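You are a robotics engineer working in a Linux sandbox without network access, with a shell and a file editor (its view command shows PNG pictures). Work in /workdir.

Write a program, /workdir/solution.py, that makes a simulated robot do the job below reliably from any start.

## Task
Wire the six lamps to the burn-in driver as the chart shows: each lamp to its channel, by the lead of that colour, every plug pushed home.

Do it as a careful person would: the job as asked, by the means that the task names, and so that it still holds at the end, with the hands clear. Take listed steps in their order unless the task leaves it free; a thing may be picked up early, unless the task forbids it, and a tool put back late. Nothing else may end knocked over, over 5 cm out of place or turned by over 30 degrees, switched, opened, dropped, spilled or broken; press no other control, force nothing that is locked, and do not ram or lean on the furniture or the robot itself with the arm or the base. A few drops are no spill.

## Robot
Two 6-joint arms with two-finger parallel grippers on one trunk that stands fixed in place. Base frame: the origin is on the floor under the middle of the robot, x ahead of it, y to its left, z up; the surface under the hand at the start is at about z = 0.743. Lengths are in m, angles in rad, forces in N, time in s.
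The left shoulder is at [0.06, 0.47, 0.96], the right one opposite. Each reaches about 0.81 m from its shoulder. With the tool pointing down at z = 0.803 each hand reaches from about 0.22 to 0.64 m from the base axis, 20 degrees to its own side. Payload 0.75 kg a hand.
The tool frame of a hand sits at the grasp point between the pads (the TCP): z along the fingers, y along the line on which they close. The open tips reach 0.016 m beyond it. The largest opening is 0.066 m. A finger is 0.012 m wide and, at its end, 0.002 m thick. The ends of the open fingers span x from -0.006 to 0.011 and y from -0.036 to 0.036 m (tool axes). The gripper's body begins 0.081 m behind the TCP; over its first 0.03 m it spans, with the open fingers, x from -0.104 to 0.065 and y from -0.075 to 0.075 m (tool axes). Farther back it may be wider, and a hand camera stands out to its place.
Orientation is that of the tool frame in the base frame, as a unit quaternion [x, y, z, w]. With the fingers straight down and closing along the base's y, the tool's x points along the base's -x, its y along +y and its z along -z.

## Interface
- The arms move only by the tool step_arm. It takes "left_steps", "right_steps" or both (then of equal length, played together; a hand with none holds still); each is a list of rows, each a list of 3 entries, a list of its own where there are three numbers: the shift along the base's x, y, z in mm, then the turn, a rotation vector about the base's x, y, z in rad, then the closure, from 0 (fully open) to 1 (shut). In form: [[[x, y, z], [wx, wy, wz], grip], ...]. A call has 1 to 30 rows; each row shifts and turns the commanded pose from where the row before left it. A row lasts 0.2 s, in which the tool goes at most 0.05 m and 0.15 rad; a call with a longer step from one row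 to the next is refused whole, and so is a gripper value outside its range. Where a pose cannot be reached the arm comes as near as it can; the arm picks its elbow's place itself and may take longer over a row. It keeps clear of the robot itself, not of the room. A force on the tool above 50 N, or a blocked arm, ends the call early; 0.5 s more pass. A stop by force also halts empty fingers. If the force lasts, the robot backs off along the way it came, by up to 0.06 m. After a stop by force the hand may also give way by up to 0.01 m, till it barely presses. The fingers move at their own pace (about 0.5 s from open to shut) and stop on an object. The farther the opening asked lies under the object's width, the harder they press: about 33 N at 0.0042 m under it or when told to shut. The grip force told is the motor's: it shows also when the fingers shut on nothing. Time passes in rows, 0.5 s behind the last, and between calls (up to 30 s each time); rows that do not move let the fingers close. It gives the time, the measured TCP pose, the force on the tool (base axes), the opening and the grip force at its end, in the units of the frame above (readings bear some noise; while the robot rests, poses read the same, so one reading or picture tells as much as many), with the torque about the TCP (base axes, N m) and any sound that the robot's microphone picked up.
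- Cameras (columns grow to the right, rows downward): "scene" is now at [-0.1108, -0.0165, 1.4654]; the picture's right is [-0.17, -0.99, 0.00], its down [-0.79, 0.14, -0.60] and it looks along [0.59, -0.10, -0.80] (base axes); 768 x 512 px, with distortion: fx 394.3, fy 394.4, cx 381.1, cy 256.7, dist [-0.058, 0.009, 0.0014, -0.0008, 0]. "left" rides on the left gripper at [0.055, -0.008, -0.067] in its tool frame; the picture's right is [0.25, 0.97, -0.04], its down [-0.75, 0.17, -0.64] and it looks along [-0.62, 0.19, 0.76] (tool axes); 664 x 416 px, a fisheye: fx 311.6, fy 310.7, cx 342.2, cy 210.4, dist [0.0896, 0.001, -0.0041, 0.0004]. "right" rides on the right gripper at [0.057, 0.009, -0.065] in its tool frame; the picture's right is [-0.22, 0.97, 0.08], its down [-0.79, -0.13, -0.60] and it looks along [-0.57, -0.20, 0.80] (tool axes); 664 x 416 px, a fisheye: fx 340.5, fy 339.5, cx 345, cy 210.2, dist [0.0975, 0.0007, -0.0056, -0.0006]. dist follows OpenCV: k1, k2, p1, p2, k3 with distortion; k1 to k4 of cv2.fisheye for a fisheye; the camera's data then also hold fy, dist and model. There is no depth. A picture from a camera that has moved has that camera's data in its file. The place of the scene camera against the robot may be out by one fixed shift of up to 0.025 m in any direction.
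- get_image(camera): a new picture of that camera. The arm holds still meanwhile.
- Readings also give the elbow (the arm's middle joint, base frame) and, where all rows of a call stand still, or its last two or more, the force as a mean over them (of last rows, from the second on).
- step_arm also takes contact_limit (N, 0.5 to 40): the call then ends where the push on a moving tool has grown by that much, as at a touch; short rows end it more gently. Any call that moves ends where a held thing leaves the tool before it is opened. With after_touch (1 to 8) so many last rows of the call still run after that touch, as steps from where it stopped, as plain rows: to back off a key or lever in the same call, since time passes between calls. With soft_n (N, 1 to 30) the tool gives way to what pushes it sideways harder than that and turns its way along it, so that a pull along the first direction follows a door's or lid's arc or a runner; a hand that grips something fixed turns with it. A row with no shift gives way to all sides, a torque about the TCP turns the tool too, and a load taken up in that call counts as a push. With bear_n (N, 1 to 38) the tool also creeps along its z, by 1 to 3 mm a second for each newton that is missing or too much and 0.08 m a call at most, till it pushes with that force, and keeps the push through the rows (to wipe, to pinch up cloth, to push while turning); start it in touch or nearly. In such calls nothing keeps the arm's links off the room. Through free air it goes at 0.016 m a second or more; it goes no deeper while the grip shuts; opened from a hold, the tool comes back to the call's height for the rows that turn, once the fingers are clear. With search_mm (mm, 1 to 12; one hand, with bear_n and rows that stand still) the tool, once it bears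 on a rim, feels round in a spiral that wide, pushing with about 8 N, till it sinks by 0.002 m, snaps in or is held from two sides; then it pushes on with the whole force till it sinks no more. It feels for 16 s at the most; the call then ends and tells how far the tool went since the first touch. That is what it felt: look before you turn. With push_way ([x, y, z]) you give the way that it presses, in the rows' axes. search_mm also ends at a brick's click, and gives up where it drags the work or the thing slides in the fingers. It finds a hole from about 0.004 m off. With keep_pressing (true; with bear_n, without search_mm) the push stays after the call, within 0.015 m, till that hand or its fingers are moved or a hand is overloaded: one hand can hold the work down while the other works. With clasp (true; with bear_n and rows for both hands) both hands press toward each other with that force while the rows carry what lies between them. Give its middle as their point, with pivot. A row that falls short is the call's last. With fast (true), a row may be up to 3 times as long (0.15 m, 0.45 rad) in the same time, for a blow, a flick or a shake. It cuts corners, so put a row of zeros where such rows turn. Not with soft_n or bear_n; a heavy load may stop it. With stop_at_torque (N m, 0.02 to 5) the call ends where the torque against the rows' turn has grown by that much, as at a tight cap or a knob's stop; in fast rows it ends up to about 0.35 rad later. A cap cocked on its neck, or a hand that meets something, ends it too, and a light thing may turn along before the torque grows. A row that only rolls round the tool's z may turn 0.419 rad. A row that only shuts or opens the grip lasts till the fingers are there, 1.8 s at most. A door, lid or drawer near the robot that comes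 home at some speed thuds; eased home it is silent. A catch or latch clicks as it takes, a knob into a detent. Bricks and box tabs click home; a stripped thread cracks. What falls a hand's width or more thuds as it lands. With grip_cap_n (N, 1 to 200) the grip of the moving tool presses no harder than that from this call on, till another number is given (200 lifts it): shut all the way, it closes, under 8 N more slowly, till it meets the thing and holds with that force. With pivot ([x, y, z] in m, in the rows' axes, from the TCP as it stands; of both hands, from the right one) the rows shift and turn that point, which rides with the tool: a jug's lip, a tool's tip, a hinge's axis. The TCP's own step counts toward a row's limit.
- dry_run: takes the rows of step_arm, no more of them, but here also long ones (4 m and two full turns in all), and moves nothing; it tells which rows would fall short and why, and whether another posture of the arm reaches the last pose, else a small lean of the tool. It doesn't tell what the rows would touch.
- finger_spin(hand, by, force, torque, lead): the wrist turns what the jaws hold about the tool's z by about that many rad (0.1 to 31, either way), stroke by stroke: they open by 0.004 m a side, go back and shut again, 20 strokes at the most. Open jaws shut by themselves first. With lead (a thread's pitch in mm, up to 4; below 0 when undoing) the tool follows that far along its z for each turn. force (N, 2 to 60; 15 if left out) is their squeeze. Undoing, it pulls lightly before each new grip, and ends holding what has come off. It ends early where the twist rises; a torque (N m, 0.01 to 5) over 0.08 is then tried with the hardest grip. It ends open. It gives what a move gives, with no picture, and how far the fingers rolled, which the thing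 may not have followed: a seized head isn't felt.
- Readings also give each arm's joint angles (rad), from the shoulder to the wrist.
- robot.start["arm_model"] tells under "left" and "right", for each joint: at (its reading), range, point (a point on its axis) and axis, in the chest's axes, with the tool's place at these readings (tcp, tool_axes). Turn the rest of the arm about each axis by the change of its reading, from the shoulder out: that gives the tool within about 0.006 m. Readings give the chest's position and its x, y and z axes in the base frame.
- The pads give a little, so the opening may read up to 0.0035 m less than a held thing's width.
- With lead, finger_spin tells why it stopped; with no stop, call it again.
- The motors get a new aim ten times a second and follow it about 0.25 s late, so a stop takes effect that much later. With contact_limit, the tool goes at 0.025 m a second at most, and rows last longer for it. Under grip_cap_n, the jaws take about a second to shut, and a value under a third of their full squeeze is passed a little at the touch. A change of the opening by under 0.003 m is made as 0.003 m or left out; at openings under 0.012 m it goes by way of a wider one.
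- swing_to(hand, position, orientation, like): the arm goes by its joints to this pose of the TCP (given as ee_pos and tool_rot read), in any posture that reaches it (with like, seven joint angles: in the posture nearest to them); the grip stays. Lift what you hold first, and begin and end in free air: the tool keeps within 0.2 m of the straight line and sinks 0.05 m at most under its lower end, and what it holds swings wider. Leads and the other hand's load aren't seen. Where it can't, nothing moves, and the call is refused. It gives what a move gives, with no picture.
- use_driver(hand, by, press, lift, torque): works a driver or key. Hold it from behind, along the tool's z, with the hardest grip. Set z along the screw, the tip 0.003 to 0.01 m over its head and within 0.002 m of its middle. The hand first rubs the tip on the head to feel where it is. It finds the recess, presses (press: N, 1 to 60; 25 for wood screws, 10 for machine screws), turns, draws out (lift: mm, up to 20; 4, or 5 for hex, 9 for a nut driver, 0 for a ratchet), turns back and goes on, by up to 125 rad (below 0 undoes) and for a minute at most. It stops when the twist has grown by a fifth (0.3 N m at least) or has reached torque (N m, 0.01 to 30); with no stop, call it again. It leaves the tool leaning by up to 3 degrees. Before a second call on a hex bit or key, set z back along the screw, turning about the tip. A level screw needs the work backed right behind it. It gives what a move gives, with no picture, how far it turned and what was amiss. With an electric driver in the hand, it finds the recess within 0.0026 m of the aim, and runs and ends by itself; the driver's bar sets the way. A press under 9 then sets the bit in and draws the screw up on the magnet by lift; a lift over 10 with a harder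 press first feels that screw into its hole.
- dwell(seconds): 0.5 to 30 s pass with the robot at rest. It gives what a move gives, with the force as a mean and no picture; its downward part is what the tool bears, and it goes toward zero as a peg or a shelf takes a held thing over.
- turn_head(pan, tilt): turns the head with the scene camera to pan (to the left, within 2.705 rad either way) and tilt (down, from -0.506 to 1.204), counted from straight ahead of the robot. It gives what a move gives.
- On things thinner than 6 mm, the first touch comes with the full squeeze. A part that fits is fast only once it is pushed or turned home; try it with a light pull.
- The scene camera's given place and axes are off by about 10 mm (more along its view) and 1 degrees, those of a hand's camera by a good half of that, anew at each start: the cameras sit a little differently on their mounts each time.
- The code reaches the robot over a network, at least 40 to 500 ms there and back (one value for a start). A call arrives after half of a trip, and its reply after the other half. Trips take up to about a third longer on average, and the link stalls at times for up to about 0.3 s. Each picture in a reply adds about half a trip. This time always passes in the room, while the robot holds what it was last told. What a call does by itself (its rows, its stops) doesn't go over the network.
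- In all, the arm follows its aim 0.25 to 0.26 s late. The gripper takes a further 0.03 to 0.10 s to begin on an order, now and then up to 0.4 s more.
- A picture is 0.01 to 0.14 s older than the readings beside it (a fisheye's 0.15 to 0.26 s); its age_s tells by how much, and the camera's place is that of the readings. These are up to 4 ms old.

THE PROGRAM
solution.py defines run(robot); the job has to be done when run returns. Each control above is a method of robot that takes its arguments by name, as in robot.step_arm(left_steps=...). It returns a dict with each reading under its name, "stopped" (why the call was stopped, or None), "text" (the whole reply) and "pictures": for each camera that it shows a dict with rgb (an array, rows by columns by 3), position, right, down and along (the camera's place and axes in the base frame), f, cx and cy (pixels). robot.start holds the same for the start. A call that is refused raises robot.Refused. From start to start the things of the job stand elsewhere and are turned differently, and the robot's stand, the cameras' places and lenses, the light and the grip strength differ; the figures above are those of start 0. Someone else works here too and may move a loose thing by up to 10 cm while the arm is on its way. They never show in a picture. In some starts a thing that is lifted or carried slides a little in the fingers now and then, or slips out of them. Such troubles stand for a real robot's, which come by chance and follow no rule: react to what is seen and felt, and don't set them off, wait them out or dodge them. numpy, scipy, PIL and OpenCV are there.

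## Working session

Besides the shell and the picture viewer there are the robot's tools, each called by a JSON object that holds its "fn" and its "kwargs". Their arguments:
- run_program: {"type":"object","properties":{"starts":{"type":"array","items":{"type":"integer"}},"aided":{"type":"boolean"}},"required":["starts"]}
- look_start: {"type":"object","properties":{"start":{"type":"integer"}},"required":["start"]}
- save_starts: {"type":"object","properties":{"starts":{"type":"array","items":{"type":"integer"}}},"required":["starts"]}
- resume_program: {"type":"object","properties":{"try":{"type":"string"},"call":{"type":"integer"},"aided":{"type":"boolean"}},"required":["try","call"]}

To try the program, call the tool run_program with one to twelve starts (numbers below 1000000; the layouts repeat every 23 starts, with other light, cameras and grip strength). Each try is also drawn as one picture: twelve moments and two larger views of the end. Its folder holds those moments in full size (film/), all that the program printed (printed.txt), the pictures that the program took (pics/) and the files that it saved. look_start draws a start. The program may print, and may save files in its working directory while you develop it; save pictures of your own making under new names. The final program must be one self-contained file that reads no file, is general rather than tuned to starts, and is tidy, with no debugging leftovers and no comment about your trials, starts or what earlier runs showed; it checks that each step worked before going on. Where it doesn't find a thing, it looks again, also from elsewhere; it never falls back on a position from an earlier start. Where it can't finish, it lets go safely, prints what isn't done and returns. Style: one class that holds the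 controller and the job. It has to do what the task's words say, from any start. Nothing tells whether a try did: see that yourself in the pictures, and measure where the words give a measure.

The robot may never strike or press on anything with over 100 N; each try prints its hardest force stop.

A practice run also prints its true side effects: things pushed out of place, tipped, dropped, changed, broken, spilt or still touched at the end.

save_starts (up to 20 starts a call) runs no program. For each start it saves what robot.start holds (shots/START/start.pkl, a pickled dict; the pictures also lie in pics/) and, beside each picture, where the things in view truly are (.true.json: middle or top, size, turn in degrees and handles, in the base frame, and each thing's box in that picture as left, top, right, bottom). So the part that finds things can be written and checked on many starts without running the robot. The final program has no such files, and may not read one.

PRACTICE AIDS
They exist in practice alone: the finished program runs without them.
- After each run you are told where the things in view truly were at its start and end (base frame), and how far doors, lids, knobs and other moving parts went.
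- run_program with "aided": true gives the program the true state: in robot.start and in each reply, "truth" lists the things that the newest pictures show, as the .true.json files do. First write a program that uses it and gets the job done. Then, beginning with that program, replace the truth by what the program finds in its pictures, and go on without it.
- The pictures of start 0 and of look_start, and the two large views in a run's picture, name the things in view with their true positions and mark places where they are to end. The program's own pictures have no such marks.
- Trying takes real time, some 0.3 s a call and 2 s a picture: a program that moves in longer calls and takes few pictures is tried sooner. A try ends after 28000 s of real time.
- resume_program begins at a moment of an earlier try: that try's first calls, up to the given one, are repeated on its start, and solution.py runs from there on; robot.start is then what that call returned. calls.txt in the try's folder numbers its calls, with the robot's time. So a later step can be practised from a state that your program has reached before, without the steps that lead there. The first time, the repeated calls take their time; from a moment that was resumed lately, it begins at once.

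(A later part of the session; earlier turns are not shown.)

{"fn": "run_program", "kwargs": {"starts": [58,59,60,61,62,63,64,65,66,67,68]}}

```text
start 58: the program ran to its end; ended at 1785 s after 847 calls; force stops 3, the hardest at 50 N; side effects: none; picture: runs/015_start58/film.png
truly, at the start (base frame, m): red lead middle [0.385, 0.308, 0.748]; red plug middle [0.369, 0.152, 0.748], turned 96.0 degrees; red plug middle [0.463, 0.226, 0.748], turned 114.0 degrees; blue lead middle [0.287, 0.175, 0.746]; blue plug middle [0.303, 0.044, 0.748], turned -89.0 degrees; blue plug middle [0.358, 0.057, 0.748], turned 11.0 degrees; yellow lead middle [0.297, 0.338, 0.744]; yellow plug middle [0.245, 0.162, 0.748], turned 81.0 degrees; yellow plug middle [0.329, 0.249, 0.748], turned -110.0 degrees; green lead middle [0.396, -0.056, 0.744]; green plug middle [0.436, 0.084, 0.748], turned 63.0 degrees; green plug middle [0.479, 0.063, 0.748], turned 70.0 degrees; white lead middle [0.451, -0.159, 0.744]; white plug middle [0.436, 0.004, 0.748], turned 103.0 degrees; white plug middle [0.466, -0.043, 0.748], turned -134.0 degrees; orange lead middle [0.324, -0.227, 0.745]
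truly, at the end (base frame, m): red lead middle [0.419, 0.272, 0.773]; red plug middle [0.453, 0.434, 0.783], turned 96.0 degrees; red plug middle [0.485, 0.145, 0.783], turned 90.0 degrees; blue lead middle [0.414, 0.252, 0.778]; blue plug middle [0.462, 0.359, 0.783], turned 105.0 degrees; blue plug middle [0.489, 0.106, 0.783], turned 113.0 degrees; yellow lead middle [0.418, 0.219, 0.79]; yellow plug middle [0.497, 0.027, 0.783], turned 96.0 degrees; yellow plug middle [0.47, 0.285, 0.783], turned 147.0 degrees; green lead middle [0.438, 0.011, 0.755]; green plug middle [0.481, 0.185, 0.783], turned -55.0 degrees; green plug middle [0.513, -0.113, 0.783], turned 96.0 degrees; white lead middle [0.441, -0.024, 0.776]; white plug middle [0.521, -0.187, 0.783], turned -98.0 degrees; white plug middle [0.502, -0.014, 0.783], turned -86.0 degrees; orange lead middle [0.425, -0.106, 0.764]
All twelve plugs are home.

start 59: the program ran to its end; ended at 113 s after 50 calls; force stops 0; side effects: none; picture: runs/015_start59/film.png
truly, at the start (base frame, m): red lead middle [0.505, 0.391, 0.8]; red plug middle [0.436, 0.333, 0.755], turned -34.0 degrees; red plug middle [0.499, 0.245, 0.755], turned 159.0 degrees; blue lead middle [0.323, 0.468, 0.751]; blue plug middle [0.252, 0.343, 0.755], turned -145.0 degrees; blue plug middle [0.305, 0.326, 0.755], turned -85.0 degrees; yellow lead middle [0.379, 0.348, 0.751]; yellow plug middle [0.354, 0.206, 0.755], turned 112.0 degrees; yellow plug middle [0.402, 0.206, 0.755], turned 106.0 degrees; green lead middle [0.463, -0.163, 0.752]; green plug middle [0.442, -0.028, 0.755], turned -85.0 degrees; green plug middle [0.464, -0.017, 0.755], turned -153.0 degrees; white lead middle [0.43, -0.088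, 0.757]; white plug middle [0.418, 0.054, 0.755], turned 113.0 degrees; white plug middle [0.465, 0.047, 0.755], turned -97.0 degrees; orange lead middle [0.386, -0.068, 0.752]
truly, at the end (base frame, m): red lead middle [0.505, 0.391, 0.8]; red plug middle [0.436, 0.333, 0.755], turned -34.0 degrees; red plug middle [0.499, 0.245, 0.755], turned 159.0 degrees; blue lead middle [0.323, 0.468, 0.751]; blue plug middle [0.252, 0.343, 0.755], turned -145.0 degrees; blue plug middle [0.305, 0.326, 0.755], turned -85.0 degrees; yellow lead middle [0.379, 0.348, 0.751]; yellow plug middle [0.354, 0.206, 0.755], turned 112.0 degrees; yellow plug middle [0.402, 0.206, 0.755], turned 106.0 degrees; green lead middle [0.463, -0.163, 0.752]; green plug middle [0.442, -0.028, 0.755], turned -85.0 degrees; green plug middle [0.464, -0.017, 0.755], turned -153.0 degrees; white lead middle [0.43, -0.088, 0.757]; white plug middle [0.418, 0.054, 0.755], turned 113.0 degrees; white plug middle [0.465, 0.047, 0.755], turned -97.0 degrees; orange lead middle [0.386, -0.068, 0.752]
Not done: no plug is home in 1, 2, 3, 4, 5, 6, A, B, C, D, E, F

start 60: the program ran to its end; ended at 3702 s after 1741 calls; force stops 0; side effects: none; picture: runs/015_start60/film.png
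truly, at the start (base frame, m): red lead middle [0.492, 0.4, 0.739]; red plug middle [0.422, 0.25, 0.742], turned 27.0 degrees; red plug middle [0.519, 0.291, 0.742], turned -81.0 degrees; blue lead middle [0.327, 0.216, 0.741]; blue plug middle [0.307, 0.115, 0.742], turned -57.0 degrees; blue plug middle [0.324, 0.049, 0.742], turned 84.0 degrees; yellow lead middle [0.38, 0.293, 0.739]; yellow plug middle [0.235, 0.219, 0.743], turned -139.0 degrees; yellow plug middle [0.4, 0.136, 0.742], turned 123.0 degrees; green lead middle [0.383, -0.027, 0.739]; green plug middle [0.437, 0.106, 0.742], turned 58.0 degrees; green plug middle [0.478, 0.081, 0.742], turned 51.0 degrees; white lead middle [0.411, -0.145, 0.739]; white plug middle [0.447, -0.016, 0.742], turned -131.0 degrees; white plug middle [0.504, -0.025, 0.742], turned 132.0 degrees; orange lead middle [0.281, -0.156, 0.74]
truly, at the end (base frame, m): red lead middle [0.482, 0.296, 0.752]; red plug middle [0.536, 0.154, 0.776], turned 105.0 degrees; red plug middle [0.554, 0.442, 0.775], turned 121.0 degrees; blue lead middle [0.419, 0.23, 0.757]; blue plug middle [0.533, 0.116, 0.776], turned 1.0 degrees; blue plug middle [0.549, 0.371, 0.776], turned -135.0 degrees; yellow lead middle [0.415, 0.188, 0.754]; yellow plug middle [0.529, 0.041, 0.776], turned 86.0 degrees; yellow plug middle [0.545, 0.301, 0.776], turned -163.0 degrees; green lead middle [0.434, 0.049, 0.754]; green plug middle [0.518, -0.106, 0.776], turned -143.0 degrees; green plug middle [0.538, 0.191, 0.776], turned 121.0 degrees; white lead middle [0.407, -0.085, 0.756]; white plug middle [0.514, -0.177, 0.776], turned 7.0 degrees; white plug middle [0.526, 0.003, 0.777], turned 86.0 degrees; orange lead middle [0.411, -0.077,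 0.757]
Not done: no plug is home in E

start 61: the program ran to its end; ended at 1579 s after 795 calls; force stops 0; side effects: none; picture: runs/015_start61/film.png
truly, at the start (base frame, m): red lead middle [0.517, 0.228, 0.737]; red plug middle [0.455, 0.142, 0.74], turned -171.0 degrees; red plug middle [0.463, 0.065, 0.74], turned 79.0 degrees; blue lead middle [0.292, 0.145, 0.736]; blue plug middle [0.226, -0.013, 0.74], turned 62.0 degrees; blue plug middle [0.328, 0.027, 0.74], turned -62.0 degrees; yellow lead middle [0.457, 0.181, 0.736]; yellow plug middle [0.366, 0.11, 0.74], turned -143.0 degrees; yellow plug middle [0.416, 0.021, 0.74], turned -29.0 degrees; green lead middle [0.469, -0.152, 0.738]; green plug middle [0.404, -0.028, 0.74], turned 76.0 degrees; green plug middle [0.449, -0.01, 0.74], turned 110.0 degrees; white lead middle [0.381, -0.264, 0.736]; white plug middle [0.374, -0.119, 0.74], turned -52.0 degrees; white plug middle [0.453, -0.132, 0.74], turned 64.0 degrees; orange lead middle [0.271, -0.261, 0.736]
truly, at the end (base frame, m): red lead middle [0.496, 0.171, 0.75]; red plug middle [0.544, 0.024, 0.774], turned 88.0 degrees; red plug middle [0.572, 0.312, 0.774], turned -139.0 degrees; blue lead middle [0.429, 0.13, 0.754]; blue plug middle [0.54, -0.015, 0.775], turned -94.0 degrees; blue plug middle [0.564, 0.239, 0.774], turned 33.0 degrees; yellow lead middle [0.431, 0.051, 0.75]; yellow plug middle [0.533, -0.092, 0.774], turned -96.0 degrees; yellow plug middle [0.557, 0.167, 0.774], turned -136.0 degrees; green lead middle [0.429, -0.113, 0.753]; green plug middle [0.547, 0.062, 0.775], turned -98.0 degrees; green plug middle [0.518, -0.236, 0.774], turned -14.0 degrees; white lead middle [0.389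, -0.201, 0.751]; white plug middle [0.529, -0.13, 0.774], turned -106.0 degrees; white plug middle [0.511, -0.307, 0.774], turned -11.0 degrees; orange lead middle [0.407, -0.205, 0.756]
All twelve plugs are home.

start 62: the program ran to its end; ended at 1235 s after 682 calls; force stops 0; side effects: none; picture: runs/015_start62/film.png
truly, at the start (base frame, m): red lead middle [0.508, 0.282, 0.752]; red plug middle [0.509, 0.161, 0.756], turned -64.0 degrees; red plug middle [0.529, 0.141, 0.756], turned 28.0 degrees; blue lead middle [0.258, 0.231, 0.752]; blue plug middle [0.239, 0.077, 0.756], turned 74.0 degrees; blue plug middle [0.276, 0.104, 0.756], turned 24.0 degrees; yellow lead middle [0.351, 0.124, 0.754]; yellow plug middle [0.428, -0.003, 0.756], turned -54.0 degrees; yellow plug middle [0.4, 0.083, 0.756], turned 147.0 degrees; green lead middle [0.373, -0.176, 0.754]; green plug middle [0.347, -0.014, 0.756], turned -1.0 degrees; green plug middle [0.404, -0.065, 0.756], turned -101.0 degrees; white lead middle [0.407, -0.18, 0.752]; white plug middle [0.472, -0.023, 0.756], turned 53.0 degrees; white plug middle [0.485, -0.102, 0.756], turned -163.0 degrees; orange lead middle [0.246, -0.31, 0.752]
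truly, at the end (base frame, m): red lead middle [0.425, 0.177, 0.767]; red plug middle [0.538, 0.039, 0.79], turned 85.0 degrees; red plug middle [0.551, 0.328, 0.79], turned 168.0 degrees; blue lead middle [0.416, 0.135, 0.771]; blue plug middle [0.537, 0.0, 0.79], turned 85.0 degrees; blue plug middle [0.548, 0.256, 0.79], turned -110.0 degrees; yellow lead middle [0.436, 0.057, 0.767]; yellow plug middle [0.544, 0.184, 0.79], turned -116.0 degrees; yellow plug middle [0.533, -0.076, 0.789], turned -96.0 degrees; green lead middle [0.416, -0.071, 0.769]; green plug middle [0.54, 0.077, 0.79], turned -97.0 degrees; green plug middle [0.526, -0.222, 0.79], turned 70.0 degrees; white lead middle [0.393, -0.2, 0.764]; white plug middle [0.531, -0.114, 0.789], turned 5.0 degrees; white plug middle [0.523, -0.294, 0.789], turned 16.0 degrees; orange lead middle [0.416, -0.202, 0.77]
All twelve plugs are home.

start 63: the program ran to its end; ended at 1445 s after 767 calls; force stops 2, the hardest at 50 N; side effects: none; picture: runs/015_start63/film.png
truly, at the start (base frame, m): red lead middle [0.462, 0.311, 0.752]; red plug middle [0.435, 0.151, 0.755], turned 75.0 degrees; red plug middle [0.478, 0.188, 0.755], turned -97.0 degrees; blue lead middle [0.286, 0.32, 0.753]; blue plug middle [0.243, 0.187, 0.755], turned -161.0 degrees; blue plug middle [0.289, 0.169, 0.755], turned 138.0 degrees; yellow lead middle [0.282, 0.353, 0.754]; yellow plug middle [0.353, 0.227, 0.756], turned -51.0 degrees; yellow plug middle [0.393, 0.255, 0.755], turned -136.0 degrees; green lead middle [0.31, -0.081, 0.754]; green plug middle [0.359, 0.025, 0.755], turned 178.0 degrees; green plug middle [0.385, 0.055, 0.755], turned 167.0 degrees; white lead middle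 [0.474, -0.034, 0.752]; white plug middle [0.48, 0.121, 0.755], turned -114.0 degrees; white plug middle [0.446, 0.062, 0.756], turned -45.0 degrees; orange lead middle [0.402, -0.185, 0.752]
truly, at the end (base frame, m): red lead middle [0.398, 0.294, 0.772]; red plug middle [0.503, 0.451, 0.791], turned -83.0 degrees; red plug middle [0.534, 0.163, 0.793], turned -175.0 degrees; blue lead middle [0.443, 0.216, 0.785]; blue plug middle [0.54, 0.123, 0.791], turned 107.0 degrees; blue plug middle [0.511, 0.375, 0.791], turned 98.0 degrees; yellow lead middle [0.428, 0.192, 0.771]; yellow plug middle [0.549, 0.043, 0.791], turned 95.0 degrees; yellow plug middle [0.52, 0.301, 0.791], turned 163.0 degrees; green lead middle [0.457, 0.004, 0.771]; green plug middle [0.531, 0.203, 0.792], turned -147.0 degrees; green plug middle [0.564, -0.095, 0.791], turned 96.0 degrees; white lead middle [0.448, -0.095, 0.77]; white plug middle [0.573, -0.17, 0.792], turned -152.0 degrees; white plug middle [0.553, 0.002, 0.791], turned 96.0 degrees; orange lead middle [0.466, -0.093, 0.775]
All twelve plugs are home.

start 64: the program ran to its end; ended at 2118 s after 964 calls; force stops 0; side effects: none; picture: runs/015_start64/film.png
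truly, at the start (base frame, m): red lead middle [0.49, 0.187, 0.739]; red plug middle [0.473, 0.035, 0.742], turned 94.0 degrees; red plug middle [0.499, 0.057, 0.742], turned -66.0 degrees; blue lead middle [0.232, 0.243, 0.739]; blue plug middle [0.244, 0.101, 0.742], turned -66.0 degrees; blue plug middle [0.29, 0.11, 0.742], turned -52.0 degrees; yellow lead middle [0.306, 0.116, 0.739]; yellow plug middle [0.326, -0.027, 0.742], turned 114.0 degrees; yellow plug middle [0.372, -0.012, 0.742], turned 121.0 degrees; green lead middle [0.458, -0.319, 0.74]; green plug middle [0.403, -0.197, 0.742], turned -74.0 degrees; green plug middle [0.452, -0.172, 0.743], turned -76.0 degrees; white lead middle [0.5, -0.173, 0.766]; white plug middle [0.449, -0.051, 0.742], turned 24.0 degrees; white plug middle [0.494, -0.035, 0.742], turned 13.0 degrees; orange lead middle [0.286, -0.374, 0.739]
truly, at the end (base frame, m): red lead middle [0.43, 0.197, 0.758]; red plug middle [0.522, 0.052, 0.776], turned -93.0 degrees; red plug middle [0.53, 0.341, 0.776], turned 101.0 degrees; blue lead middle [0.42, 0.143, 0.758]; blue plug middle [0.528, 0.269, 0.776], turned 84.0 degrees; blue plug middle [0.521, 0.014, 0.776], turned 84.0 degrees; yellow lead middle [0.401, 0.081, 0.749]; yellow plug middle [0.519, -0.062, 0.776], turned -93.0 degrees; yellow plug middle [0.526, 0.199, 0.776], turned 131.0 degrees; green lead middle [0.429, -0.05, 0.759]; green plug middle [0.523, 0.09, 0.776], turned 83.0 degrees; green plug middle [0.514, -0.208, 0.776], turned 115.0 degrees; white lead middle [0.406, -0.192, 0.753]; white plug middle [0.518, -0.101, 0.776], turned -90.0 degrees; white plug middle [0.512, -0.28, 0.775], turned -92.0 degrees; orange lead middle [0.404, -0.182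, 0.755]
All twelve plugs are home.

start 65: the program ran to its end; ended at 1777 s after 842 calls; force stops 0; side effects: none; picture: runs/015_start65/film.png
truly, at the start (base frame, m): red lead middle [0.448, 0.307, 0.738]; red plug middle [0.432, 0.173, 0.742], turned -100.0 degrees; red plug middle [0.478, 0.158, 0.742], turned 108.0 degrees; blue lead middle [0.296, 0.106, 0.738]; blue plug middle [0.342, 0.027, 0.742], turned -35.0 degrees; blue plug middle [0.46, 0.043, 0.742], turned 28.0 degrees; yellow lead middle [0.356, 0.263, 0.738]; yellow plug middle [0.308, 0.131, 0.742], turned 69.0 degrees; yellow plug middle [0.352, 0.115, 0.742], turned 108.0 degrees; green lead middle [0.308, -0.309, 0.738]; green plug middle [0.246, -0.165, 0.742], turned -62.0 degrees; green plug middle [0.387, -0.174, 0.742], turned -87.0 degrees; white lead middle [0.459, -0.224, 0.738]; white plug middle [0.429, -0.082, 0.742], turned 81.0 degrees; white plug middle [0.477, -0.08, 0.742], turned 103.0 degrees; orange lead middle [0.325, -0.227, 0.738]
truly, at the end (base frame, m): red lead middle [0.391, 0.232, 0.766]; red plug middle [0.471, 0.372, 0.777], turned 150.0 degrees; red plug middle [0.487, 0.082, 0.777], turned -87.0 degrees; blue lead middle [0.367, 0.148, 0.752]; blue plug middle [0.489, 0.042, 0.778], turned 91.0 degrees; blue plug middle [0.475, 0.296, 0.778], turned -87.0 degrees; yellow lead middle [0.44, 0.133, 0.753]; yellow plug middle [0.48, 0.221, 0.778], turned -17.0 degrees; yellow plug middle [0.493, -0.038, 0.777], turned 93.0 degrees; green lead middle [0.378, -0.054, 0.758]; green plug middle [0.485, 0.122, 0.778], turned -163.0 degrees; green plug middle [0.501, -0.177, 0.777], turned 41.0 degrees; white lead middle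 [0.365, -0.179, 0.758]; white plug middle [0.505, -0.252, 0.777], turned -144.0 degrees; white plug middle [0.496, -0.078, 0.777], turned -93.0 degrees; orange lead middle [0.414, -0.164, 0.765]
All twelve plugs are home.

start 66: the program ran to its end; ended at 2251 s after 1031 calls; force stops 0; side effects: none; picture: runs/015_start66/film.png
truly, at the start (base frame, m): red lead middle [0.48, 0.343, 0.735]; red plug middle [0.47, 0.268, 0.738], turned -95.0 degrees; red plug middle [0.464, 0.172, 0.738], turned 91.0 degrees; blue lead middle [0.376, 0.25, 0.735]; blue plug middle [0.336, 0.093, 0.738], turned 123.0 degrees; blue plug middle [0.39, 0.14, 0.738], turned -144.0 degrees; yellow lead middle [0.226, 0.31, 0.733]; yellow plug middle [0.254, 0.185, 0.738], turned -70.0 degrees; yellow plug middle [0.294, 0.182, 0.738], turned -132.0 degrees; green lead middle [0.42, -0.136, 0.735]; green plug middle [0.378, -0.021, 0.738], turned -123.0 degrees; green plug middle [0.412, 0.022, 0.738], turned 96.0 degrees; white lead middle [0.503, -0.179, 0.735]; white plug middle [0.49, -0.025, 0.738], turned 84.0 degrees; white plug middle [0.534, -0.057, 0.738], turned -20.0 degrees; orange lead middle [0.252, -0.134, 0.731]
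truly, at the end (base frame, m): red lead middle [0.439, 0.295, 0.757]; red plug middle [0.525, 0.446, 0.771], turned 115.0 degrees; red plug middle [0.543, 0.158, 0.771], turned -30.0 degrees; blue lead middle [0.423, 0.269, 0.746]; blue plug middle [0.545, 0.121, 0.771], turned 93.0 degrees; blue plug middle [0.529, 0.377, 0.771], turned 0.0 degrees; yellow lead middle [0.419, 0.194, 0.756]; yellow plug middle [0.549, 0.048, 0.771], turned 89.0 degrees; yellow plug middle [0.533, 0.308, 0.772], turned 4.0 degrees; green lead middle [0.431, 0.04, 0.748]; green plug middle [0.541, 0.195, 0.771], turned 122.0 degrees; green plug middle [0.557, -0.103, 0.771], turned 88.0 degrees; white lead middle [0.441, -0.08, 0.748]; white plug middle [0.561, -0.172, 0.771], turned 34.0 degrees; white plug middle [0.552, 0.01, 0.771], turned 93.0 degrees; orange lead middle [0.447, -0.086, 0.752]
All twelve plugs are home.

start 67: the program ran to its end; ended at 5035 s after 2322 calls; force stops 1, the hardest at 50 N; side effects: none; picture: runs/015_start67/film.png
truly, at the start (base frame, m): red lead middle [0.433, 0.263, 0.736]; red plug middle [0.382, 0.12, 0.739], turned 114.0 degrees; red plug middle [0.429, 0.133, 0.739], turned -66.0 degrees; blue lead middle [0.36, 0.264, 0.737]; blue plug middle [0.319, 0.181, 0.739], turned 1.0 degrees; blue plug middle [0.359, 0.108, 0.739], turned -93.0 degrees; yellow lead middle [0.408, 0.427, 0.735]; yellow plug middle [0.41, 0.28, 0.739], turned 118.0 degrees; yellow plug middle [0.455, 0.296, 0.739], turned -145.0 degrees; green lead middle [0.473, 0.056, 0.738]; green plug middle [0.503, 0.19, 0.74], turned -65.0 degrees; green plug middle [0.512, 0.113, 0.739], turned -88.0 degrees; white lead middle [0.532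, -0.165, 0.736]; white plug middle [0.519, -0.05, 0.739], turned -57.0 degrees; white plug middle [0.523, -0.016, 0.739], turned 148.0 degrees; orange lead middle [0.276, -0.113, 0.735]
truly, at the end (base frame, m): red lead middle [0.391, 0.343, 0.762]; red plug middle [0.515, 0.492, 0.773], turned 96.0 degrees; red plug middle [0.411, 0.199, 0.742], turned -109.0 degrees; blue lead middle [0.435, 0.291, 0.75]; blue plug middle [0.521, 0.421, 0.772], turned -129.0 degrees; blue plug middle [0.544, 0.167, 0.772], turned -161.0 degrees; yellow lead middle [0.419, 0.234, 0.75]; yellow plug middle [0.55, 0.091, 0.772], turned 100.0 degrees; yellow plug middle [0.527, 0.351, 0.773], turned -85.0 degrees; green lead middle [0.489, 0.084, 0.749]; green plug middle [0.536, 0.242, 0.773], turned 22.0 degrees; green plug middle [0.563, -0.055, 0.773], turned -83.0 degrees; white lead middle [0.434, -0.067, 0.748]; white plug middle [0.554, 0.053, 0.772], turned -77.0 degrees; white plug middle [0.569, -0.126, 0.773], turned -136.0 degrees; orange lead middle [0.448, -0.032, 0.749]
Not done: no plug is home in 2

start 68: the program ran to its end; ended at 1891 s after 846 calls; force stops 0; side effects: none; picture: runs/015_start68/film.png
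truly, at the start (base frame, m): red lead middle [0.478, 0.395, 0.739]; red plug middle [0.437, 0.284, 0.742], turned -102.0 degrees; red plug middle [0.438, 0.244, 0.742], turned -137.0 degrees; blue lead middle [0.254, 0.305, 0.739]; blue plug middle [0.314, 0.163, 0.742], turned 111.0 degrees; blue plug middle [0.313, 0.194, 0.742], turned -62.0 degrees; yellow lead middle [0.322, 0.473, 0.739]; yellow plug middle [0.334, 0.316, 0.742], turned 59.0 degrees; yellow plug middle [0.392, 0.365, 0.742], turned -54.0 degrees; green lead middle [0.325, -0.114, 0.74]; green plug middle [0.351, -0.006, 0.742], turned -30.0 degrees; green plug middle [0.355, 0.039, 0.742], turned 121.0 degrees; white lead middle [0.493, 0.009, 0.739]; white plug middle [0.42, 0.131, 0.742], turned 106.0 degrees; white plug middle [0.442, 0.137, 0.742], turned -103.0 degrees; orange lead middle [0.296, -0.115, 0.74]
truly, at the end (base frame, m): red lead middle [0.455, 0.376, 0.764]; red plug middle [0.516, 0.523, 0.776], turned 105.0 degrees; red plug middle [0.526, 0.234, 0.776], turned -82.0 degrees; blue lead middle [0.425, 0.314, 0.755]; blue plug middle [0.518, 0.45, 0.776], turned 146.0 degrees; blue plug middle [0.527, 0.195, 0.776], turned -103.0 degrees; yellow lead middle [0.407, 0.247, 0.752]; yellow plug middle [0.529, 0.119, 0.776], turned -88.0 degrees; yellow plug middle [0.52, 0.379, 0.776], turned -170.0 degrees; green lead middle [0.439, 0.079, 0.762]; green plug middle [0.524, 0.272, 0.777], turned -169.0 degrees; green plug middle [0.534, -0.027, 0.776], turned 92.0 degrees; white lead middle [0.485, -0.04, 0.756]; white plug middle [0.531, 0.08, 0.776], turned -87.0 degrees; white plug middle [0.536, -0.099, 0.777], turned 93.0 degrees; orange lead middle [0.428, -0.003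, 0.755]
All twelve plugs are home.
```

```bash
cd /workdir && ls && ls runs | tail -15 && wc -l src/*.py && cat runs/015_start59/out.txt | tail -30
```

```text
D.pkl
ba.pkl
ba.py
ba2.pkl
ba2.py
base0.py
build.sh
d2.py
dev.py
e.py
e2.py
ed.py
exp0.py
lg.py
lib.py
mkglyph.py
mont.py
pics
rec.py
reg0.pkl
reg23.pkl
runs
scenes.pkl
shots
sol.py
solution.py
src
src_013
src_014
src_old
start0
t1.py
t10.py
t11.py
t12.py
t13.py
t14.py
t15.py
t16.py
t17.py
t18.py
t19.py
t2.py
t20.py
t21.py
t22.py
t23.py
t24.py
t25.py
t26.py
t27.py
t3.py
t30.py
t31.py
t32.py
t33.py
t34.py
t35.py
t36.py
t4.py
t40.py
t41.py
t42.py
t43.py
t44.py
t45.py
t46.py
t47.py
t48.py
t49.py
t5.py
t50.py
t51.py
t52.py
t6.py
t7.py
t8.py
t9.py
v
014_start54
014_start55
014_start56
014_start57
015_start58
015_start59
015_start60
015_start61
015_start62
015_start63
015_start64
015_start65
015_start66
015_start67
015_start68
   51 src/p0_head.py
   44 src/p1_glyphs.py
  149 src/p2_geom.py
  166 src/p3_rig.py
  116 src/p4_arm.py
  266 src/p5_plug.py
   42 src/p6_chart.py
  277 src/p7_job.py
  413 src/p8_plan.py
 1524 total
11 mount 0.93
25 sightings [np.int64(117), np.int64(104), np.int64(138), None, None, np.int64(106), np.int64(169)]
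33 mount 0.93
49 sightings [None, None, None, None, None, np.int64(162), None, np.int64(185)]
50 END ['1', '2', '3', '4', '5', '6', 'A', 'B', 'C', 'D', 'E', 'F'] 0 0
real 155 cpu 30 MB 168
```

```bash
cd /workdir && cat src/p8_plan.py
```

```text
    # ------------------------------------------------------------ finding the leads

    def sockets_of(self, colour):
        return [name for name in self.chart if self.chart[name] == colour]

    def empty_sockets(self, colour):
        return [name for name in self.sockets_of(colour) if name not in self.home and name not in self.hanging]

    def plugged_colours(self):
        return [colour for colour in COLOURS if len(self.empty_sockets(colour)) < 2]

    def survey(self, x, z, lean):
        """Adds a row of views across the bench, with the loose plugs and the cables that they show."""
        for arm in sorted(self.arms, key=lambda arm: arm.parked):
            inner, outer = self.from_base([[0.33, 0.04 * arm.side, 0.8]])[0, 1], 0.36 * arm.side
            row = np.linspace(inner, outer, int(abs(outer - inner) / z) + 2)
            arm.grip = 0.0
            for y in row[::-1] if arm.parked else row:
                self.travel(arm, [x, y, z, 0, 0, lean])
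                view = self.look(arm, spans=())
                sort_colours(view, arm.white)
                view.plugs = [plug for colour in COLOURS if self.empty_sockets(colour)
                              for plug in find_plugs(view, colour, self.size, np.array([x + 0.08, y]), 0.23)]
                mark_cables(view, [plug for plug in view.plugs if plug.score > 0.6], self.size)
                del view.rgb, view.grey, view.masks, view.lights, view.bench
                self.views.append(view)

    def loose_plugs(self, guess):
        """The best seen plugs of each colour, as many as are not in a socket; with guess, also doubtful ones."""
        seen = distinct(sorted((plug for view in self.views for plug in view.plugs if abs(plug.place[1]) < 0.52),
                               key=lambda plug: np.linalg.norm(plug.place - plug.eye) - plug.score))
        plugs = []
        for colour in COLOURS:
            empty = self.empty_sockets(colour)
            own = [plug for plug in seen if plug.colour == colour][:len(empty) + guess]
            known = [plug.place for plug in own if plug.score > 0.85]
            known += [self.socket(name) for name in self.sockets_of(colour) if name not in empty]
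            if guess and len(known) < 2:
                own += filter(None, [cable_end(self.views, colour, known)])
            plugs += own
        return plugs

    def inspect(self, arm, name):
        """Looks whether a socket is empty, has its plug home or has it hanging in it."""
        arm.grip, y = 0.0, self.socket(name)[1]
        self.travel(arm, [-0.035, y, 0.1, 0, 0, 0.12] if name.isalpha() else [-0.035, y, 0.09, 0, -0.3 * arm.side, 0.38])
        view = self.look(arm)
        sort_colours(view, arm.white)
        out, droop, yaw = np.vstack([grid([-0.002, 0, 0.002], [0], [0]),
                                     grid([0.004, 0.007], [0, 0.15, 0.3, 0.45], [-0.25, 0, 0.25])]).T
        plugs = pose(self.socket(name), np.c_[0 * out, -droop, yaw]) @ pose(np.outer(out + PLUG_HALF[0] * self.size, [-1, 0, 0]))
        _, plug = match_plug(view, self.chart[name], plugs, grid([0], [-0.001, 0, 0.001], [0]), self.size)
        plug = fit_plug(view, self.chart[name], plug, [0.002, 0.001, 0.0003, 0.2, 0.02, 0.05], self.size)
        short = np.linalg.norm((plug.place - self.seat(name)[:3, 3])[::2])
        self.note("inspect", name, round(plug.score, 2), to_six(inv(self.seat(name)) @ plug.pose) * 1000, bool(view.sighting))
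        self.unsure.discard(name)
        self.home.discard(name)
        self.hanging.pop(name, None)
        if plug.score > 0.3 and short < (0.0022 if view.sighting else 0.004):
            self.home.add(name)
        elif plug.score > 0.45:
            plug.socket, self.hanging[name] = name, plug

    def inspect_unsure(self):
        for arm in sorted(self.arms, key=lambda arm: arm.parked):
            for name in sorted(self.unsure, key=lambda name: SOCKETS[name] * arm.side, reverse=arm.parked):
                if min(arm.reach[name].values()) < np.inf:
                    self.inspect(arm, name)

    # ------------------------------------------------------------ choosing what to do next

    def best_roll(self, arm, socket, grip, most):
        """How awkward it is to push a plug home in this grip, stretching so far at most, and with which roll.

        A stretched arm reads its joints' friction as a large force, and is stopped before it has pushed hard enough.
        """
        rolls = -arm.side * np.linspace(0, 0.5, 6)
        tools = self.seat(socket) @ pose(turn=np.outer(rolls, [1, 0, 0])) @ grip
        stretches = self.stretch(arm, tools)
        costs = 0.5 * np.abs(rolls) + 15 * np.maximum(stretches - 0.53, 0)
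        return next(((costs[i], rolls[i]) for i in np.argsort(costs) if stretches[i] < most and self.can_take(arm, tools[i])),
                    (np.inf, None))

    def learn_reach(self, arm):
        """For each socket and lean of the grip, how awkward it is for the arm; infinite where it doesn't reach."""
        arm.reach = {name: {lean: self.best_roll(arm, name, stance_pose([0, 0, 0, 0, 0, lean]), 0.57)[0]
                            for lean in FIRM_LEANS} for name in SOCKETS}

    def socket_costs(self, arm, socket, others):
        """For each firm grip, what speaks against this arm filling the socket now: its reach, pushes that failed,
        and the other plugs on which the lead might come to lie."""
        y = self.socket(socket)[1]
        toward = np.sign(sum(self.socket(name)[1] - y for name in self.sockets_of(self.chart[socket])))
        buried = sum(ramp(plug.place[0], -0.17, -0.08) for plug in others if -0.05 < (plug.place[1] - y) * toward < 0.12)
        failed = sum(job.arm is arm and job.socket == socket and job.arrived for job in self.failures)
        return np.array([arm.reach[socket][lean] for lean in FIRM_GRIPS.leans]) + 1.5 * buried + 0.8 * failed

    def offers(self, arm, plug, others, handle, grips, costs, socket=None, along=0.0):
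        """The few best jobs in which this arm takes a lead at the handle, so far along from its plug."""
        tools = handle @ grips.poses
        usable = np.flatnonzero((self.stretch(arm, tools) < 0.595) & np.isfinite(costs + grips.costs))
        usable = usable[self.has_room(arm, tools[usable])]
        if not len(usable):
            return []
        tools, costs, tried = tools[usable], (costs + grips.costs)[usable], np.zeros(len(usable))
        blocked = clutter(self.views, plug.colour, self.plugged_colours(), others, tools, grips.gap) * (plug.socket is None)
        for job in self.failures:
            near = np.exp(-np.sum((job.planned - handle)[:3, 3] ** 2) / 0.015 ** 2) * (job.plug.colour == plug.colour)
            alike = np.exp(-np.sum((job.planned @ job.grip - tools)[:, :3, :3] ** 2, (1, 2)) / 0.2)
            tried += near * (0.5 + 0.4 * alike + 0.6 * (job.socket == socket))
        costs += (6 if along else 3.5) * blocked + tried + 0.1 * arm.parked + 8 * np.maximum(self.stretch(arm, tools) - 0.56, 0)
        return [SimpleNamespace(arm=arm, plug=plug, others=others, planned=handle, handle=handle,
                                grip=grips.poses[usable[i]], gap=grips.gap, socket=socket, along=along, cost=costs[i],
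                                tolerance=blocked[i] + 0.5 + 0.2 * tried[i], arrived=False) for i in np.argsort(costs)[:12]]

    def offers_for(self, plug, others):
        """Jobs that plug this plug in, and jobs that only move it to where that can be done."""
        body = unrolled(plug.pose)
        if plug.socket:
            return [job for arm in self.arms for job in self.offers(
                arm, plug, others, body, SOCKET_GRIPS, self.socket_costs(arm, plug.socket, []).min(), plug.socket)]
        cost = -2 * plug.place[0] + 3 * max(0.8 - plug.score, 0)
        urgency = ramp(plug.place[0], -0.14, -0.06)
        moves = [colour == plug.colour for colour, _ in self.spots]
        fills = [(arm, socket, self.socket_costs(arm, socket, others))
                 for arm in self.arms for socket in self.empty_sockets(plug.colour)]
        moving = cost + 1.0 + 0.25 * sum(moves) + (1 - 0.9 * urgency) * min(costs.min() for _, _, costs in fills)
        jobs = []
        if plug.score:
            for arm, socket, costs in fills:
                jobs += self.offers(arm, plug, others, body, FIRM_GRIPS, costs + cost - 0.5 * any(moves[-1:]), socket)
            for arm in self.arms:
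                jobs += self.offers(arm, plug, others, body, BODY_GRIPS, moving)
        boot = carry(body, np.array([[BOOT_END * self.size, 0, 0]]))[0]
        for step, handle in enumerate(follow_cable(self.views, plug.colour, boot, yaw_of(body) + np.pi)):
            along = (step + 1) * CABLE_STEP - BOOT_END
            dragging = moving + 0.5 + 8 * along + 20 * max(along - 0.2, 0) * (plug.colour in self.plugged_colours())
            if jobs and min(job.cost for job in jobs) < dragging - 1:
                break
            for arm in self.arms:
                jobs += self.offers(arm, plug, others, handle, CABLE_GRIPS, dragging, None, along)
        # Plugs near the rig go before leads hang over them, and of those the most awkward first.
        head_start = urgency * (1 + 1.2 * min([job.cost for job in jobs] + [4]))
        for job in jobs:
            job.cost -= head_start
        return jobs

    def find_spot(self, job):
        """Where the tool can put the lead down so that its plug lies free, in reach of an arm that can plug it in."""
        colour = job.plug.colour
        trials = grid(np.arange(-0.33, -0.09, 0.012), np.arange(-0.42, 0.43, 0.012),
                      [CABLE_HEIGHT if job.along else PLUG_HEIGHT], [0, -0.5, 0.5, -1, 1])
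        places, yaws = trials[:, :3], trials[:, 3]
        costs = 0.3 * np.abs(yaws) + 3 * np.abs(np.linalg.norm(places - job.handle[:3, 3], axis=1) - 0.05)
        if job.along < 0.07:  # the plug is lifted along
            plugs = yawed(places + job.along * heading(yaws), yaws)
        else:  # it is dragged once the cable is taut
            back = job.plug.place - places
            way = np.arctan2(back[:, 1], back[:, 0])
            plugs = yawed(places + heading(way) * np.minimum(np.linalg.norm(back, axis=1), job.along)[:, None], way)
            yaws = yaws + way
            costs += 8 * np.abs(places[:, 0] + 0.24)
        foreign = np.delete(cables_at(self.views, BENCH), list(COLOURS).index(colour), 1).max(1)
        taken = KDTree(np.vstack([BENCH[(foreign > 0.4) | (foreign < 0)], np.zeros(3)]))
        axes = carry(plugs, grid([-0.015, 0, 0.012], [0], [0]))
        room = np.minimum(taken.query(axes)[0], plug_distance(job.others, axes)).min(1)
        stretches = [self.stretch(arm, plugs @ FIRM_GRIPS.poses[0]) for arm in self.arms]
        costs += np.min([3 * ramp(stretches[arm.index], 0.5, 0.6) ** 2 + 5 * np.maximum(stretches[arm.index] - 0.6, 0)
                         + self.socket_costs(arm, name, []).min()
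                         for arm in self.arms for name in self.sockets_of(colour) if name not in self.home], 0)
        costs += 3 * ramp(room, 0.04, 0.005) ** 2 + 0.25 * np.abs(wrapped(yaws - yaw_of(job.handle)))
        costs += 40 * np.maximum(plugs[:, 0, 3] + 0.16, 0) + 40 * np.maximum(0.29 - self.to_base(plugs[:, :3, 3])[:, 0], 0)
        for other, place in self.spots:
            costs += (other == colour) * ramp(np.linalg.norm(places - place, axis=1), 0.06, 0)
        tools = yawed(places, yaws) @ job.grip
        usable = self.stretch(job.arm, tools) < 0.58
        for name in self.home.intersection(self.sockets_of(colour)):
            span = max(0.8 * (LEAD_LENGTH - job.along), np.linalg.norm(job.handle[:3, 3] - self.socket(name)))
            usable &= np.linalg.norm(places - self.socket(name), axis=1) < span
        tools = tools[usable][np.argsort(costs[usable])[:1000]]
        return next((tool for tool in tools[self.has_room(job.arm, tools)][:100] if self.can_take(job.arm, tool)), None)

    def choose_job(self):
        """Looks at the bench more and more closely, till there is a job that is good enough."""
        self.views = []
        for lookout, limit in zip(LOOKOUTS, (5, 5, np.inf)):
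            self.survey(*lookout)
            plugs = self.loose_plugs(guess=limit == np.inf)
            self.note("plugs", *(f"{p.colour[0]}{p.score * 100:.0f}({p.place[0] * 1000:.0f},{p.place[1] * 1000:.0f},{yaw_of(p.pose):.1f})" for p in plugs), "missing", 12 - len(plugs) - len(self.home) - len(self.hanging))
            jobs = [job for plug in plugs + list(self.hanging.values())
                    for job in self.offers_for(plug, [other for other in plugs if other is not plug])]
            for job in sorted(jobs, key=lambda job: job.cost)[:100]:
                if job.cost < limit and self.can_take(job.arm, job.handle @ job.grip):
                    job.spot = None if job.socket else self.find_spot(job)
                    if job.socket or job.spot is not None:
                        return job
        return None

    # ------------------------------------------------------------ handling the leads

    def refit(self, job):
        """Finds the job's handle anew from close by. Tells whether it can still be taken as planned."""
        arm, colour = job.arm, job.plug.colour
        view = self.look(arm)
        sort_colours(view, arm.white)
        if job.along:
            mark_cables(view, [], self.size)
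            handle = refit_cable(view, colour, job.handle)
        else:
            sight = job.plug.eye - job.plug.place
            shifts = grid(range(-8, 9), range(-8, 9), [-3, 0, 3, 8, 14]) @ [[1, 0, 0], [0, 1, 0], sight / sight[2]] * 0.0015
            (score, plug), (reverse_score, reverse) = (
                match_plug(view, colour, job.handle @ yawed(np.zeros(3), end + np.linspace(-0.3, 0.3, 5)), shifts, self.size)
                for end in (0, np.pi))
            flipped = reverse_score > score + 0.15
            plug = fit_plug(view, colour, reverse if flipped else plug, [0.003, 0.003, 0.003, 0.15, 0.08, 0.2], self.size)
            mark_cables(view, [plug], self.size)
            handle = unrolled(plug.pose) @ yawed(np.zeros(3), np.pi * flipped)
            self.note("   refit", round(plug.score, 2), round(score - reverse_score, 2), to_six(inv(job.handle) @ plug.pose) * 1000)
            if plug.score < 0.5 or flipped and job.socket:
                return False
            job.plug = plug
        if handle is None:
            return False
        job.handle = handle
        grips = pose(grid([0, -0.003, 0.003], [0], [0])) @ job.grip
        blocked = clutter([view], colour, [], [], handle @ grips, job.gap) + [0, 0.1, 0.15]
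        blocked[~self.has_room(arm, pose([-0.003, 0, 0.003]) @ handle @ grips)] = np.inf
        job.grip = grips[np.argmin(blocked)]
        self.note("   blocked", blocked, round(job.tolerance, 2))
        return blocked.min() < job.tolerance

    def holds(self, job):
        """Whether the opening tells of a single cable, of the plug squarely between the pads, or at least of a plug."""
        if job.along:
            return 0.0006 < job.arm.opening < 0.0038
        return abs(job.arm.opening - 0.0119 * self.size) < (0.0012 if job.socket else 0.007)

    def pick(self, job):
        """Takes the lead at the job's handle. Tells whether it is in the fingers."""
        arm = job.arm
        arm.grip = closure(job.gap)
        if not self.travel(arm, raised(self.stance(arm, job.handle @ job.grip), 0.052)):
            return False
        for height, within in ((0.022, 0.008), (0, 0.0025)):
            if not (job.plug.socket or self.refit(job)):
                return False
            if not self.settle(arm, raised(self.stance(arm, job.handle @ job.grip), height), within):
                return False
        if job.along:  # a cable is gripped with the fingertips just on the bench
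            self.move(arm, raised(self.stance(arm), -0.005), pace=0.01)
            self.move(arm, raised(self.stance(arm), 0.0002), pace=0.01)
        job.held = inv(self.tool(arm)) @ job.handle
        self.set_opening(arm, 0)
        self.note("   shut", arm.opening)
        return self.holds(job)

    def check_hold(self, job, at_socket=False):
        """Looks where the hand is and how the plug sits in it. Tells whether it can be plugged in like that."""
        arm, colour = job.arm, job.plug.colour
        view = self.look(arm)
        sort_colours(view, arm.white)
        near_finger = fingers(arm.opening, [FINGER_END])[int(arm.mount[1, 3] < 0)]
        view.camera, view.hidden = arm.mount, cover(view, inv(arm.mount), [near_finger], 2)
        view.slopes = slopes(view.grey, 1.2, 5)
        lean = np.arctan2(job.held[2, 0], -job.held[0, 0])
        squared = pose(job.held[:3, 3] * [1, 0, 1], [0, np.pi + lean, 0])
        _, slid = match_plug(view, colour, squared @ pose(turn=grid([0], np.linspace(-0.48, 0.48, 13), [0])),
                             grid(range(-12, 13), [0], range(-8, 9)) * 0.001, self.size)
        stayed, slid = (fit_plug(view, colour, plug, [0.002, 0.001, 0.002, 0.01, pitch, 0.02], self.size)
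                        for plug, pitch in ((squared, 0.01), (slid, 0.05)))
        plug = slid if slid.score > max(stayed.score + 0.1, 0.75) else stayed
        job.held = plug.pose
        along, _, above, _, _, lean = self.stance(arm, inv(job.held))
        self.note("   held", round(stayed.score, 2), round(slid.score, 2), self.stance(arm, inv(job.held)) * 1000, view.sighting and view.sighting.marks, arm.opening)
        showing = [colour for colour in COLOURS if colour != "white" or job.socket.isdigit()]
        if at_socket and lead_across(view, job.held, showing, self.size):
            self.note("DRAPED")
            return False
        return self.holds(job) and plug.score > 0.3 and -0.012 < along < 0.005 and above < 0.0045 and 0.28 < lean < 0.68

    def pin(self, job):
        """The tip of the held plug's pin, from the mouth of its socket."""
        return carry(self.tool(job.arm) @ job.held, np.array([[PIN_TIP * self.size, 0, 0]]))[0] - self.socket(job.socket)

    def aim(self, job, depth):
        """The stance that has the held plug's pin so deep in its socket."""
        plug = pose(self.socket(job.socket) + [depth - PIN_TIP * self.size, 0, 0], [job.roll, 0, 0])
        return self.stance(job.arm, plug @ inv(job.held))

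    def push_home(self, job):
        """Pushes harder and harder till the plug snaps in, seats it and eases off. Tells whether it is home."""
        def push(force):
            return self.press(arm, self.aim(job, self.pin(job)[0] + 0.001), force, tip)

        arm, tip = job.arm, carry(job.held, np.array([[PIN_TIP * self.size, 0, 0]]))[0]
        self.snapped = False
        self.note("   pin", self.pin(job) * 1000, "roll", round(job.roll, 2), "stretch", round(float(self.stretch(arm, self.tool(arm))), 3))
        for force in range(4, 37, 4):
            pressed = push(force)
            self.note("   push", force, round(self.pin(job)[0] * 1000, 1), round(arm.force), self.snapped)
            if self.snapped or not pressed or force >= 20 and self.pin(job)[0] < 0.0015:
                break
        if self.snapped and pressed and arm.force < 44:
            pressed = push(min(force, 15))
            self.note("   seat", round(self.pin(job)[0] * 1000, 1), round(arm.force))
        deep = force >= 20 and self.pin(job)[0] > 0.0075 * self.size
        for easing in (min(force, 10), 2) if pressed else ():
            self.press(arm, self.stance(arm), easing, tip)
        return self.snapped or deep

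    def bring(self, job):
        """Draws the held plug's pin from under any lead, lifts it and takes it before its socket."""
        arm = job.arm
        drawn = pose([0, 0, 0.002] - 0.014 * heading(yaw_of(job.handle))) @ self.tool(arm)
        stance = self.stance(arm, drawn if self.has_room(arm, drawn) else None)
        if not self.move(arm, stance, raised(stance, 0.045)) or not self.check_hold(job):
            return False
        _, job.roll = self.best_roll(arm, job.socket, inv(job.held), 0.595)
        return job.roll is not None and self.travel(arm, raised(self.aim(job, -0.036), 0.02), self.aim(job, -0.024))

    def plug_in(self, job):
        """Pushes the held plug home. Tells whether that worked.

        A plug that hangs in its socket is pushed on; if that has failed, it is drawn out and set in anew.
        """
        arm = job.arm
        job.arrived = bool(job.plug.socket) or self.bring(job)
        if job.plug.socket:
            job.roll = self.stance(arm)[4]
            if sum(failure.plug.socket == job.socket for failure in self.failures) % 2 == 0:
                if self.move(arm, self.aim(job, self.pin(job)[0]), pace=0.01) and self.push_home(job):
                    return True
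        for _ in range(4 * job.arrived):
            if not (self.move(arm, self.aim(job, -0.018), pace=0.01) and self.check_hold(job)
                    and self.move(arm, self.aim(job, -0.01), pace=0.005) and self.check_hold(job, at_socket=True)
                    and all(self.move(arm, self.aim(job, depth), pace=0.005) for depth in (-0.005, 0.0005))):
                return False
            if np.linalg.norm(self.pin(job)[1:]) < 0.002 and self.push_home(job):
                return True
            self.note("   AGAIN", self.pin(job) * 1000)
        return False

    def let_go(self, arm):
        """Opens the fingers and lifts them clear. Given room, they open wide early, so that no plug rides up in them."""
        self.set_opening(arm, GAP)
        stance = raised(self.stance(arm), 0.02)
        self.move(arm, stance)
        if self.has_room(arm, pose([0.02, 0, 0]) @ self.tool(arm)):
            self.set_opening(arm, 0.055)
        self.move(arm, raised(stance, max(0.085 - stance[2], 0)))

    def put_down(self, job):
        """Lays the held lead down on the job's spot. Tells whether it got there."""
        stance = self.stance(job.arm, job.spot)
        self.spots.append((job.plug.colour, stance[:3]))
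        return self.travel(job.arm, raised(stance, 0.015)) and self.move(job.arm, raised(stance, 0.001), pace=0.01)

    def put_back(self, job):
        """Lays a plug that didn't go home on the bench again, if it is still in the fingers."""
        if job.arrived and not self.move(job.arm, self.aim(job, -0.04), pace=0.01):
            return
        job.spot = self.find_spot(job)
        if job.spot is not None and job.arm.opening > 0.001:
            self.put_down(job)

    def do(self, job):
        arm = job.arm
        done = self.pick(job)
        if done and job.socket:
            done = self.plug_in(job)
            if not done:
                self.put_back(job)
            self.unsure.add(job.socket)
        elif done:
            done = self.put_down(job)
        self.let_go(arm)
        self.unsure.update(self.hanging)
        self.inspect_unsure()
        if not (job.socket in self.home if job.socket else done):
            self.failures.append(job)
            self.note("FAILED")

    def wire(self):
        """Does one job after another, till a last look at every socket finds all plugs home."""
        for arm in self.arms:
            self.learn_reach(arm)
        for _ in range(60):
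            job = self.choose_job()
            if not job:
                return
            self.record(job)
            self.do(job)
            if len(self.home) == len(SOCKETS):
                self.unsure.update(SOCKETS)
                self.inspect_unsure()
            if len(self.home) == len(SOCKETS):
                return

    def run(self):
        try:
            if self.survey_rig() and all(self.learn_arm(arm) for arm in self.arms[::-1]):
                self.wire()
        except self.robot.Refused as refusal:
            print("The robot refused a call:", refusal)
            for arm in self.arms:
                if not arm.parked:
                    self.let_go(arm)
        for arm in self.arms:
            self.park(arm)
        missing = sorted(set(SOCKETS) - self.home)
        print("Not done: no plug is home in " + ", ".join(missing) if missing else "All twelve plugs are home.")
```

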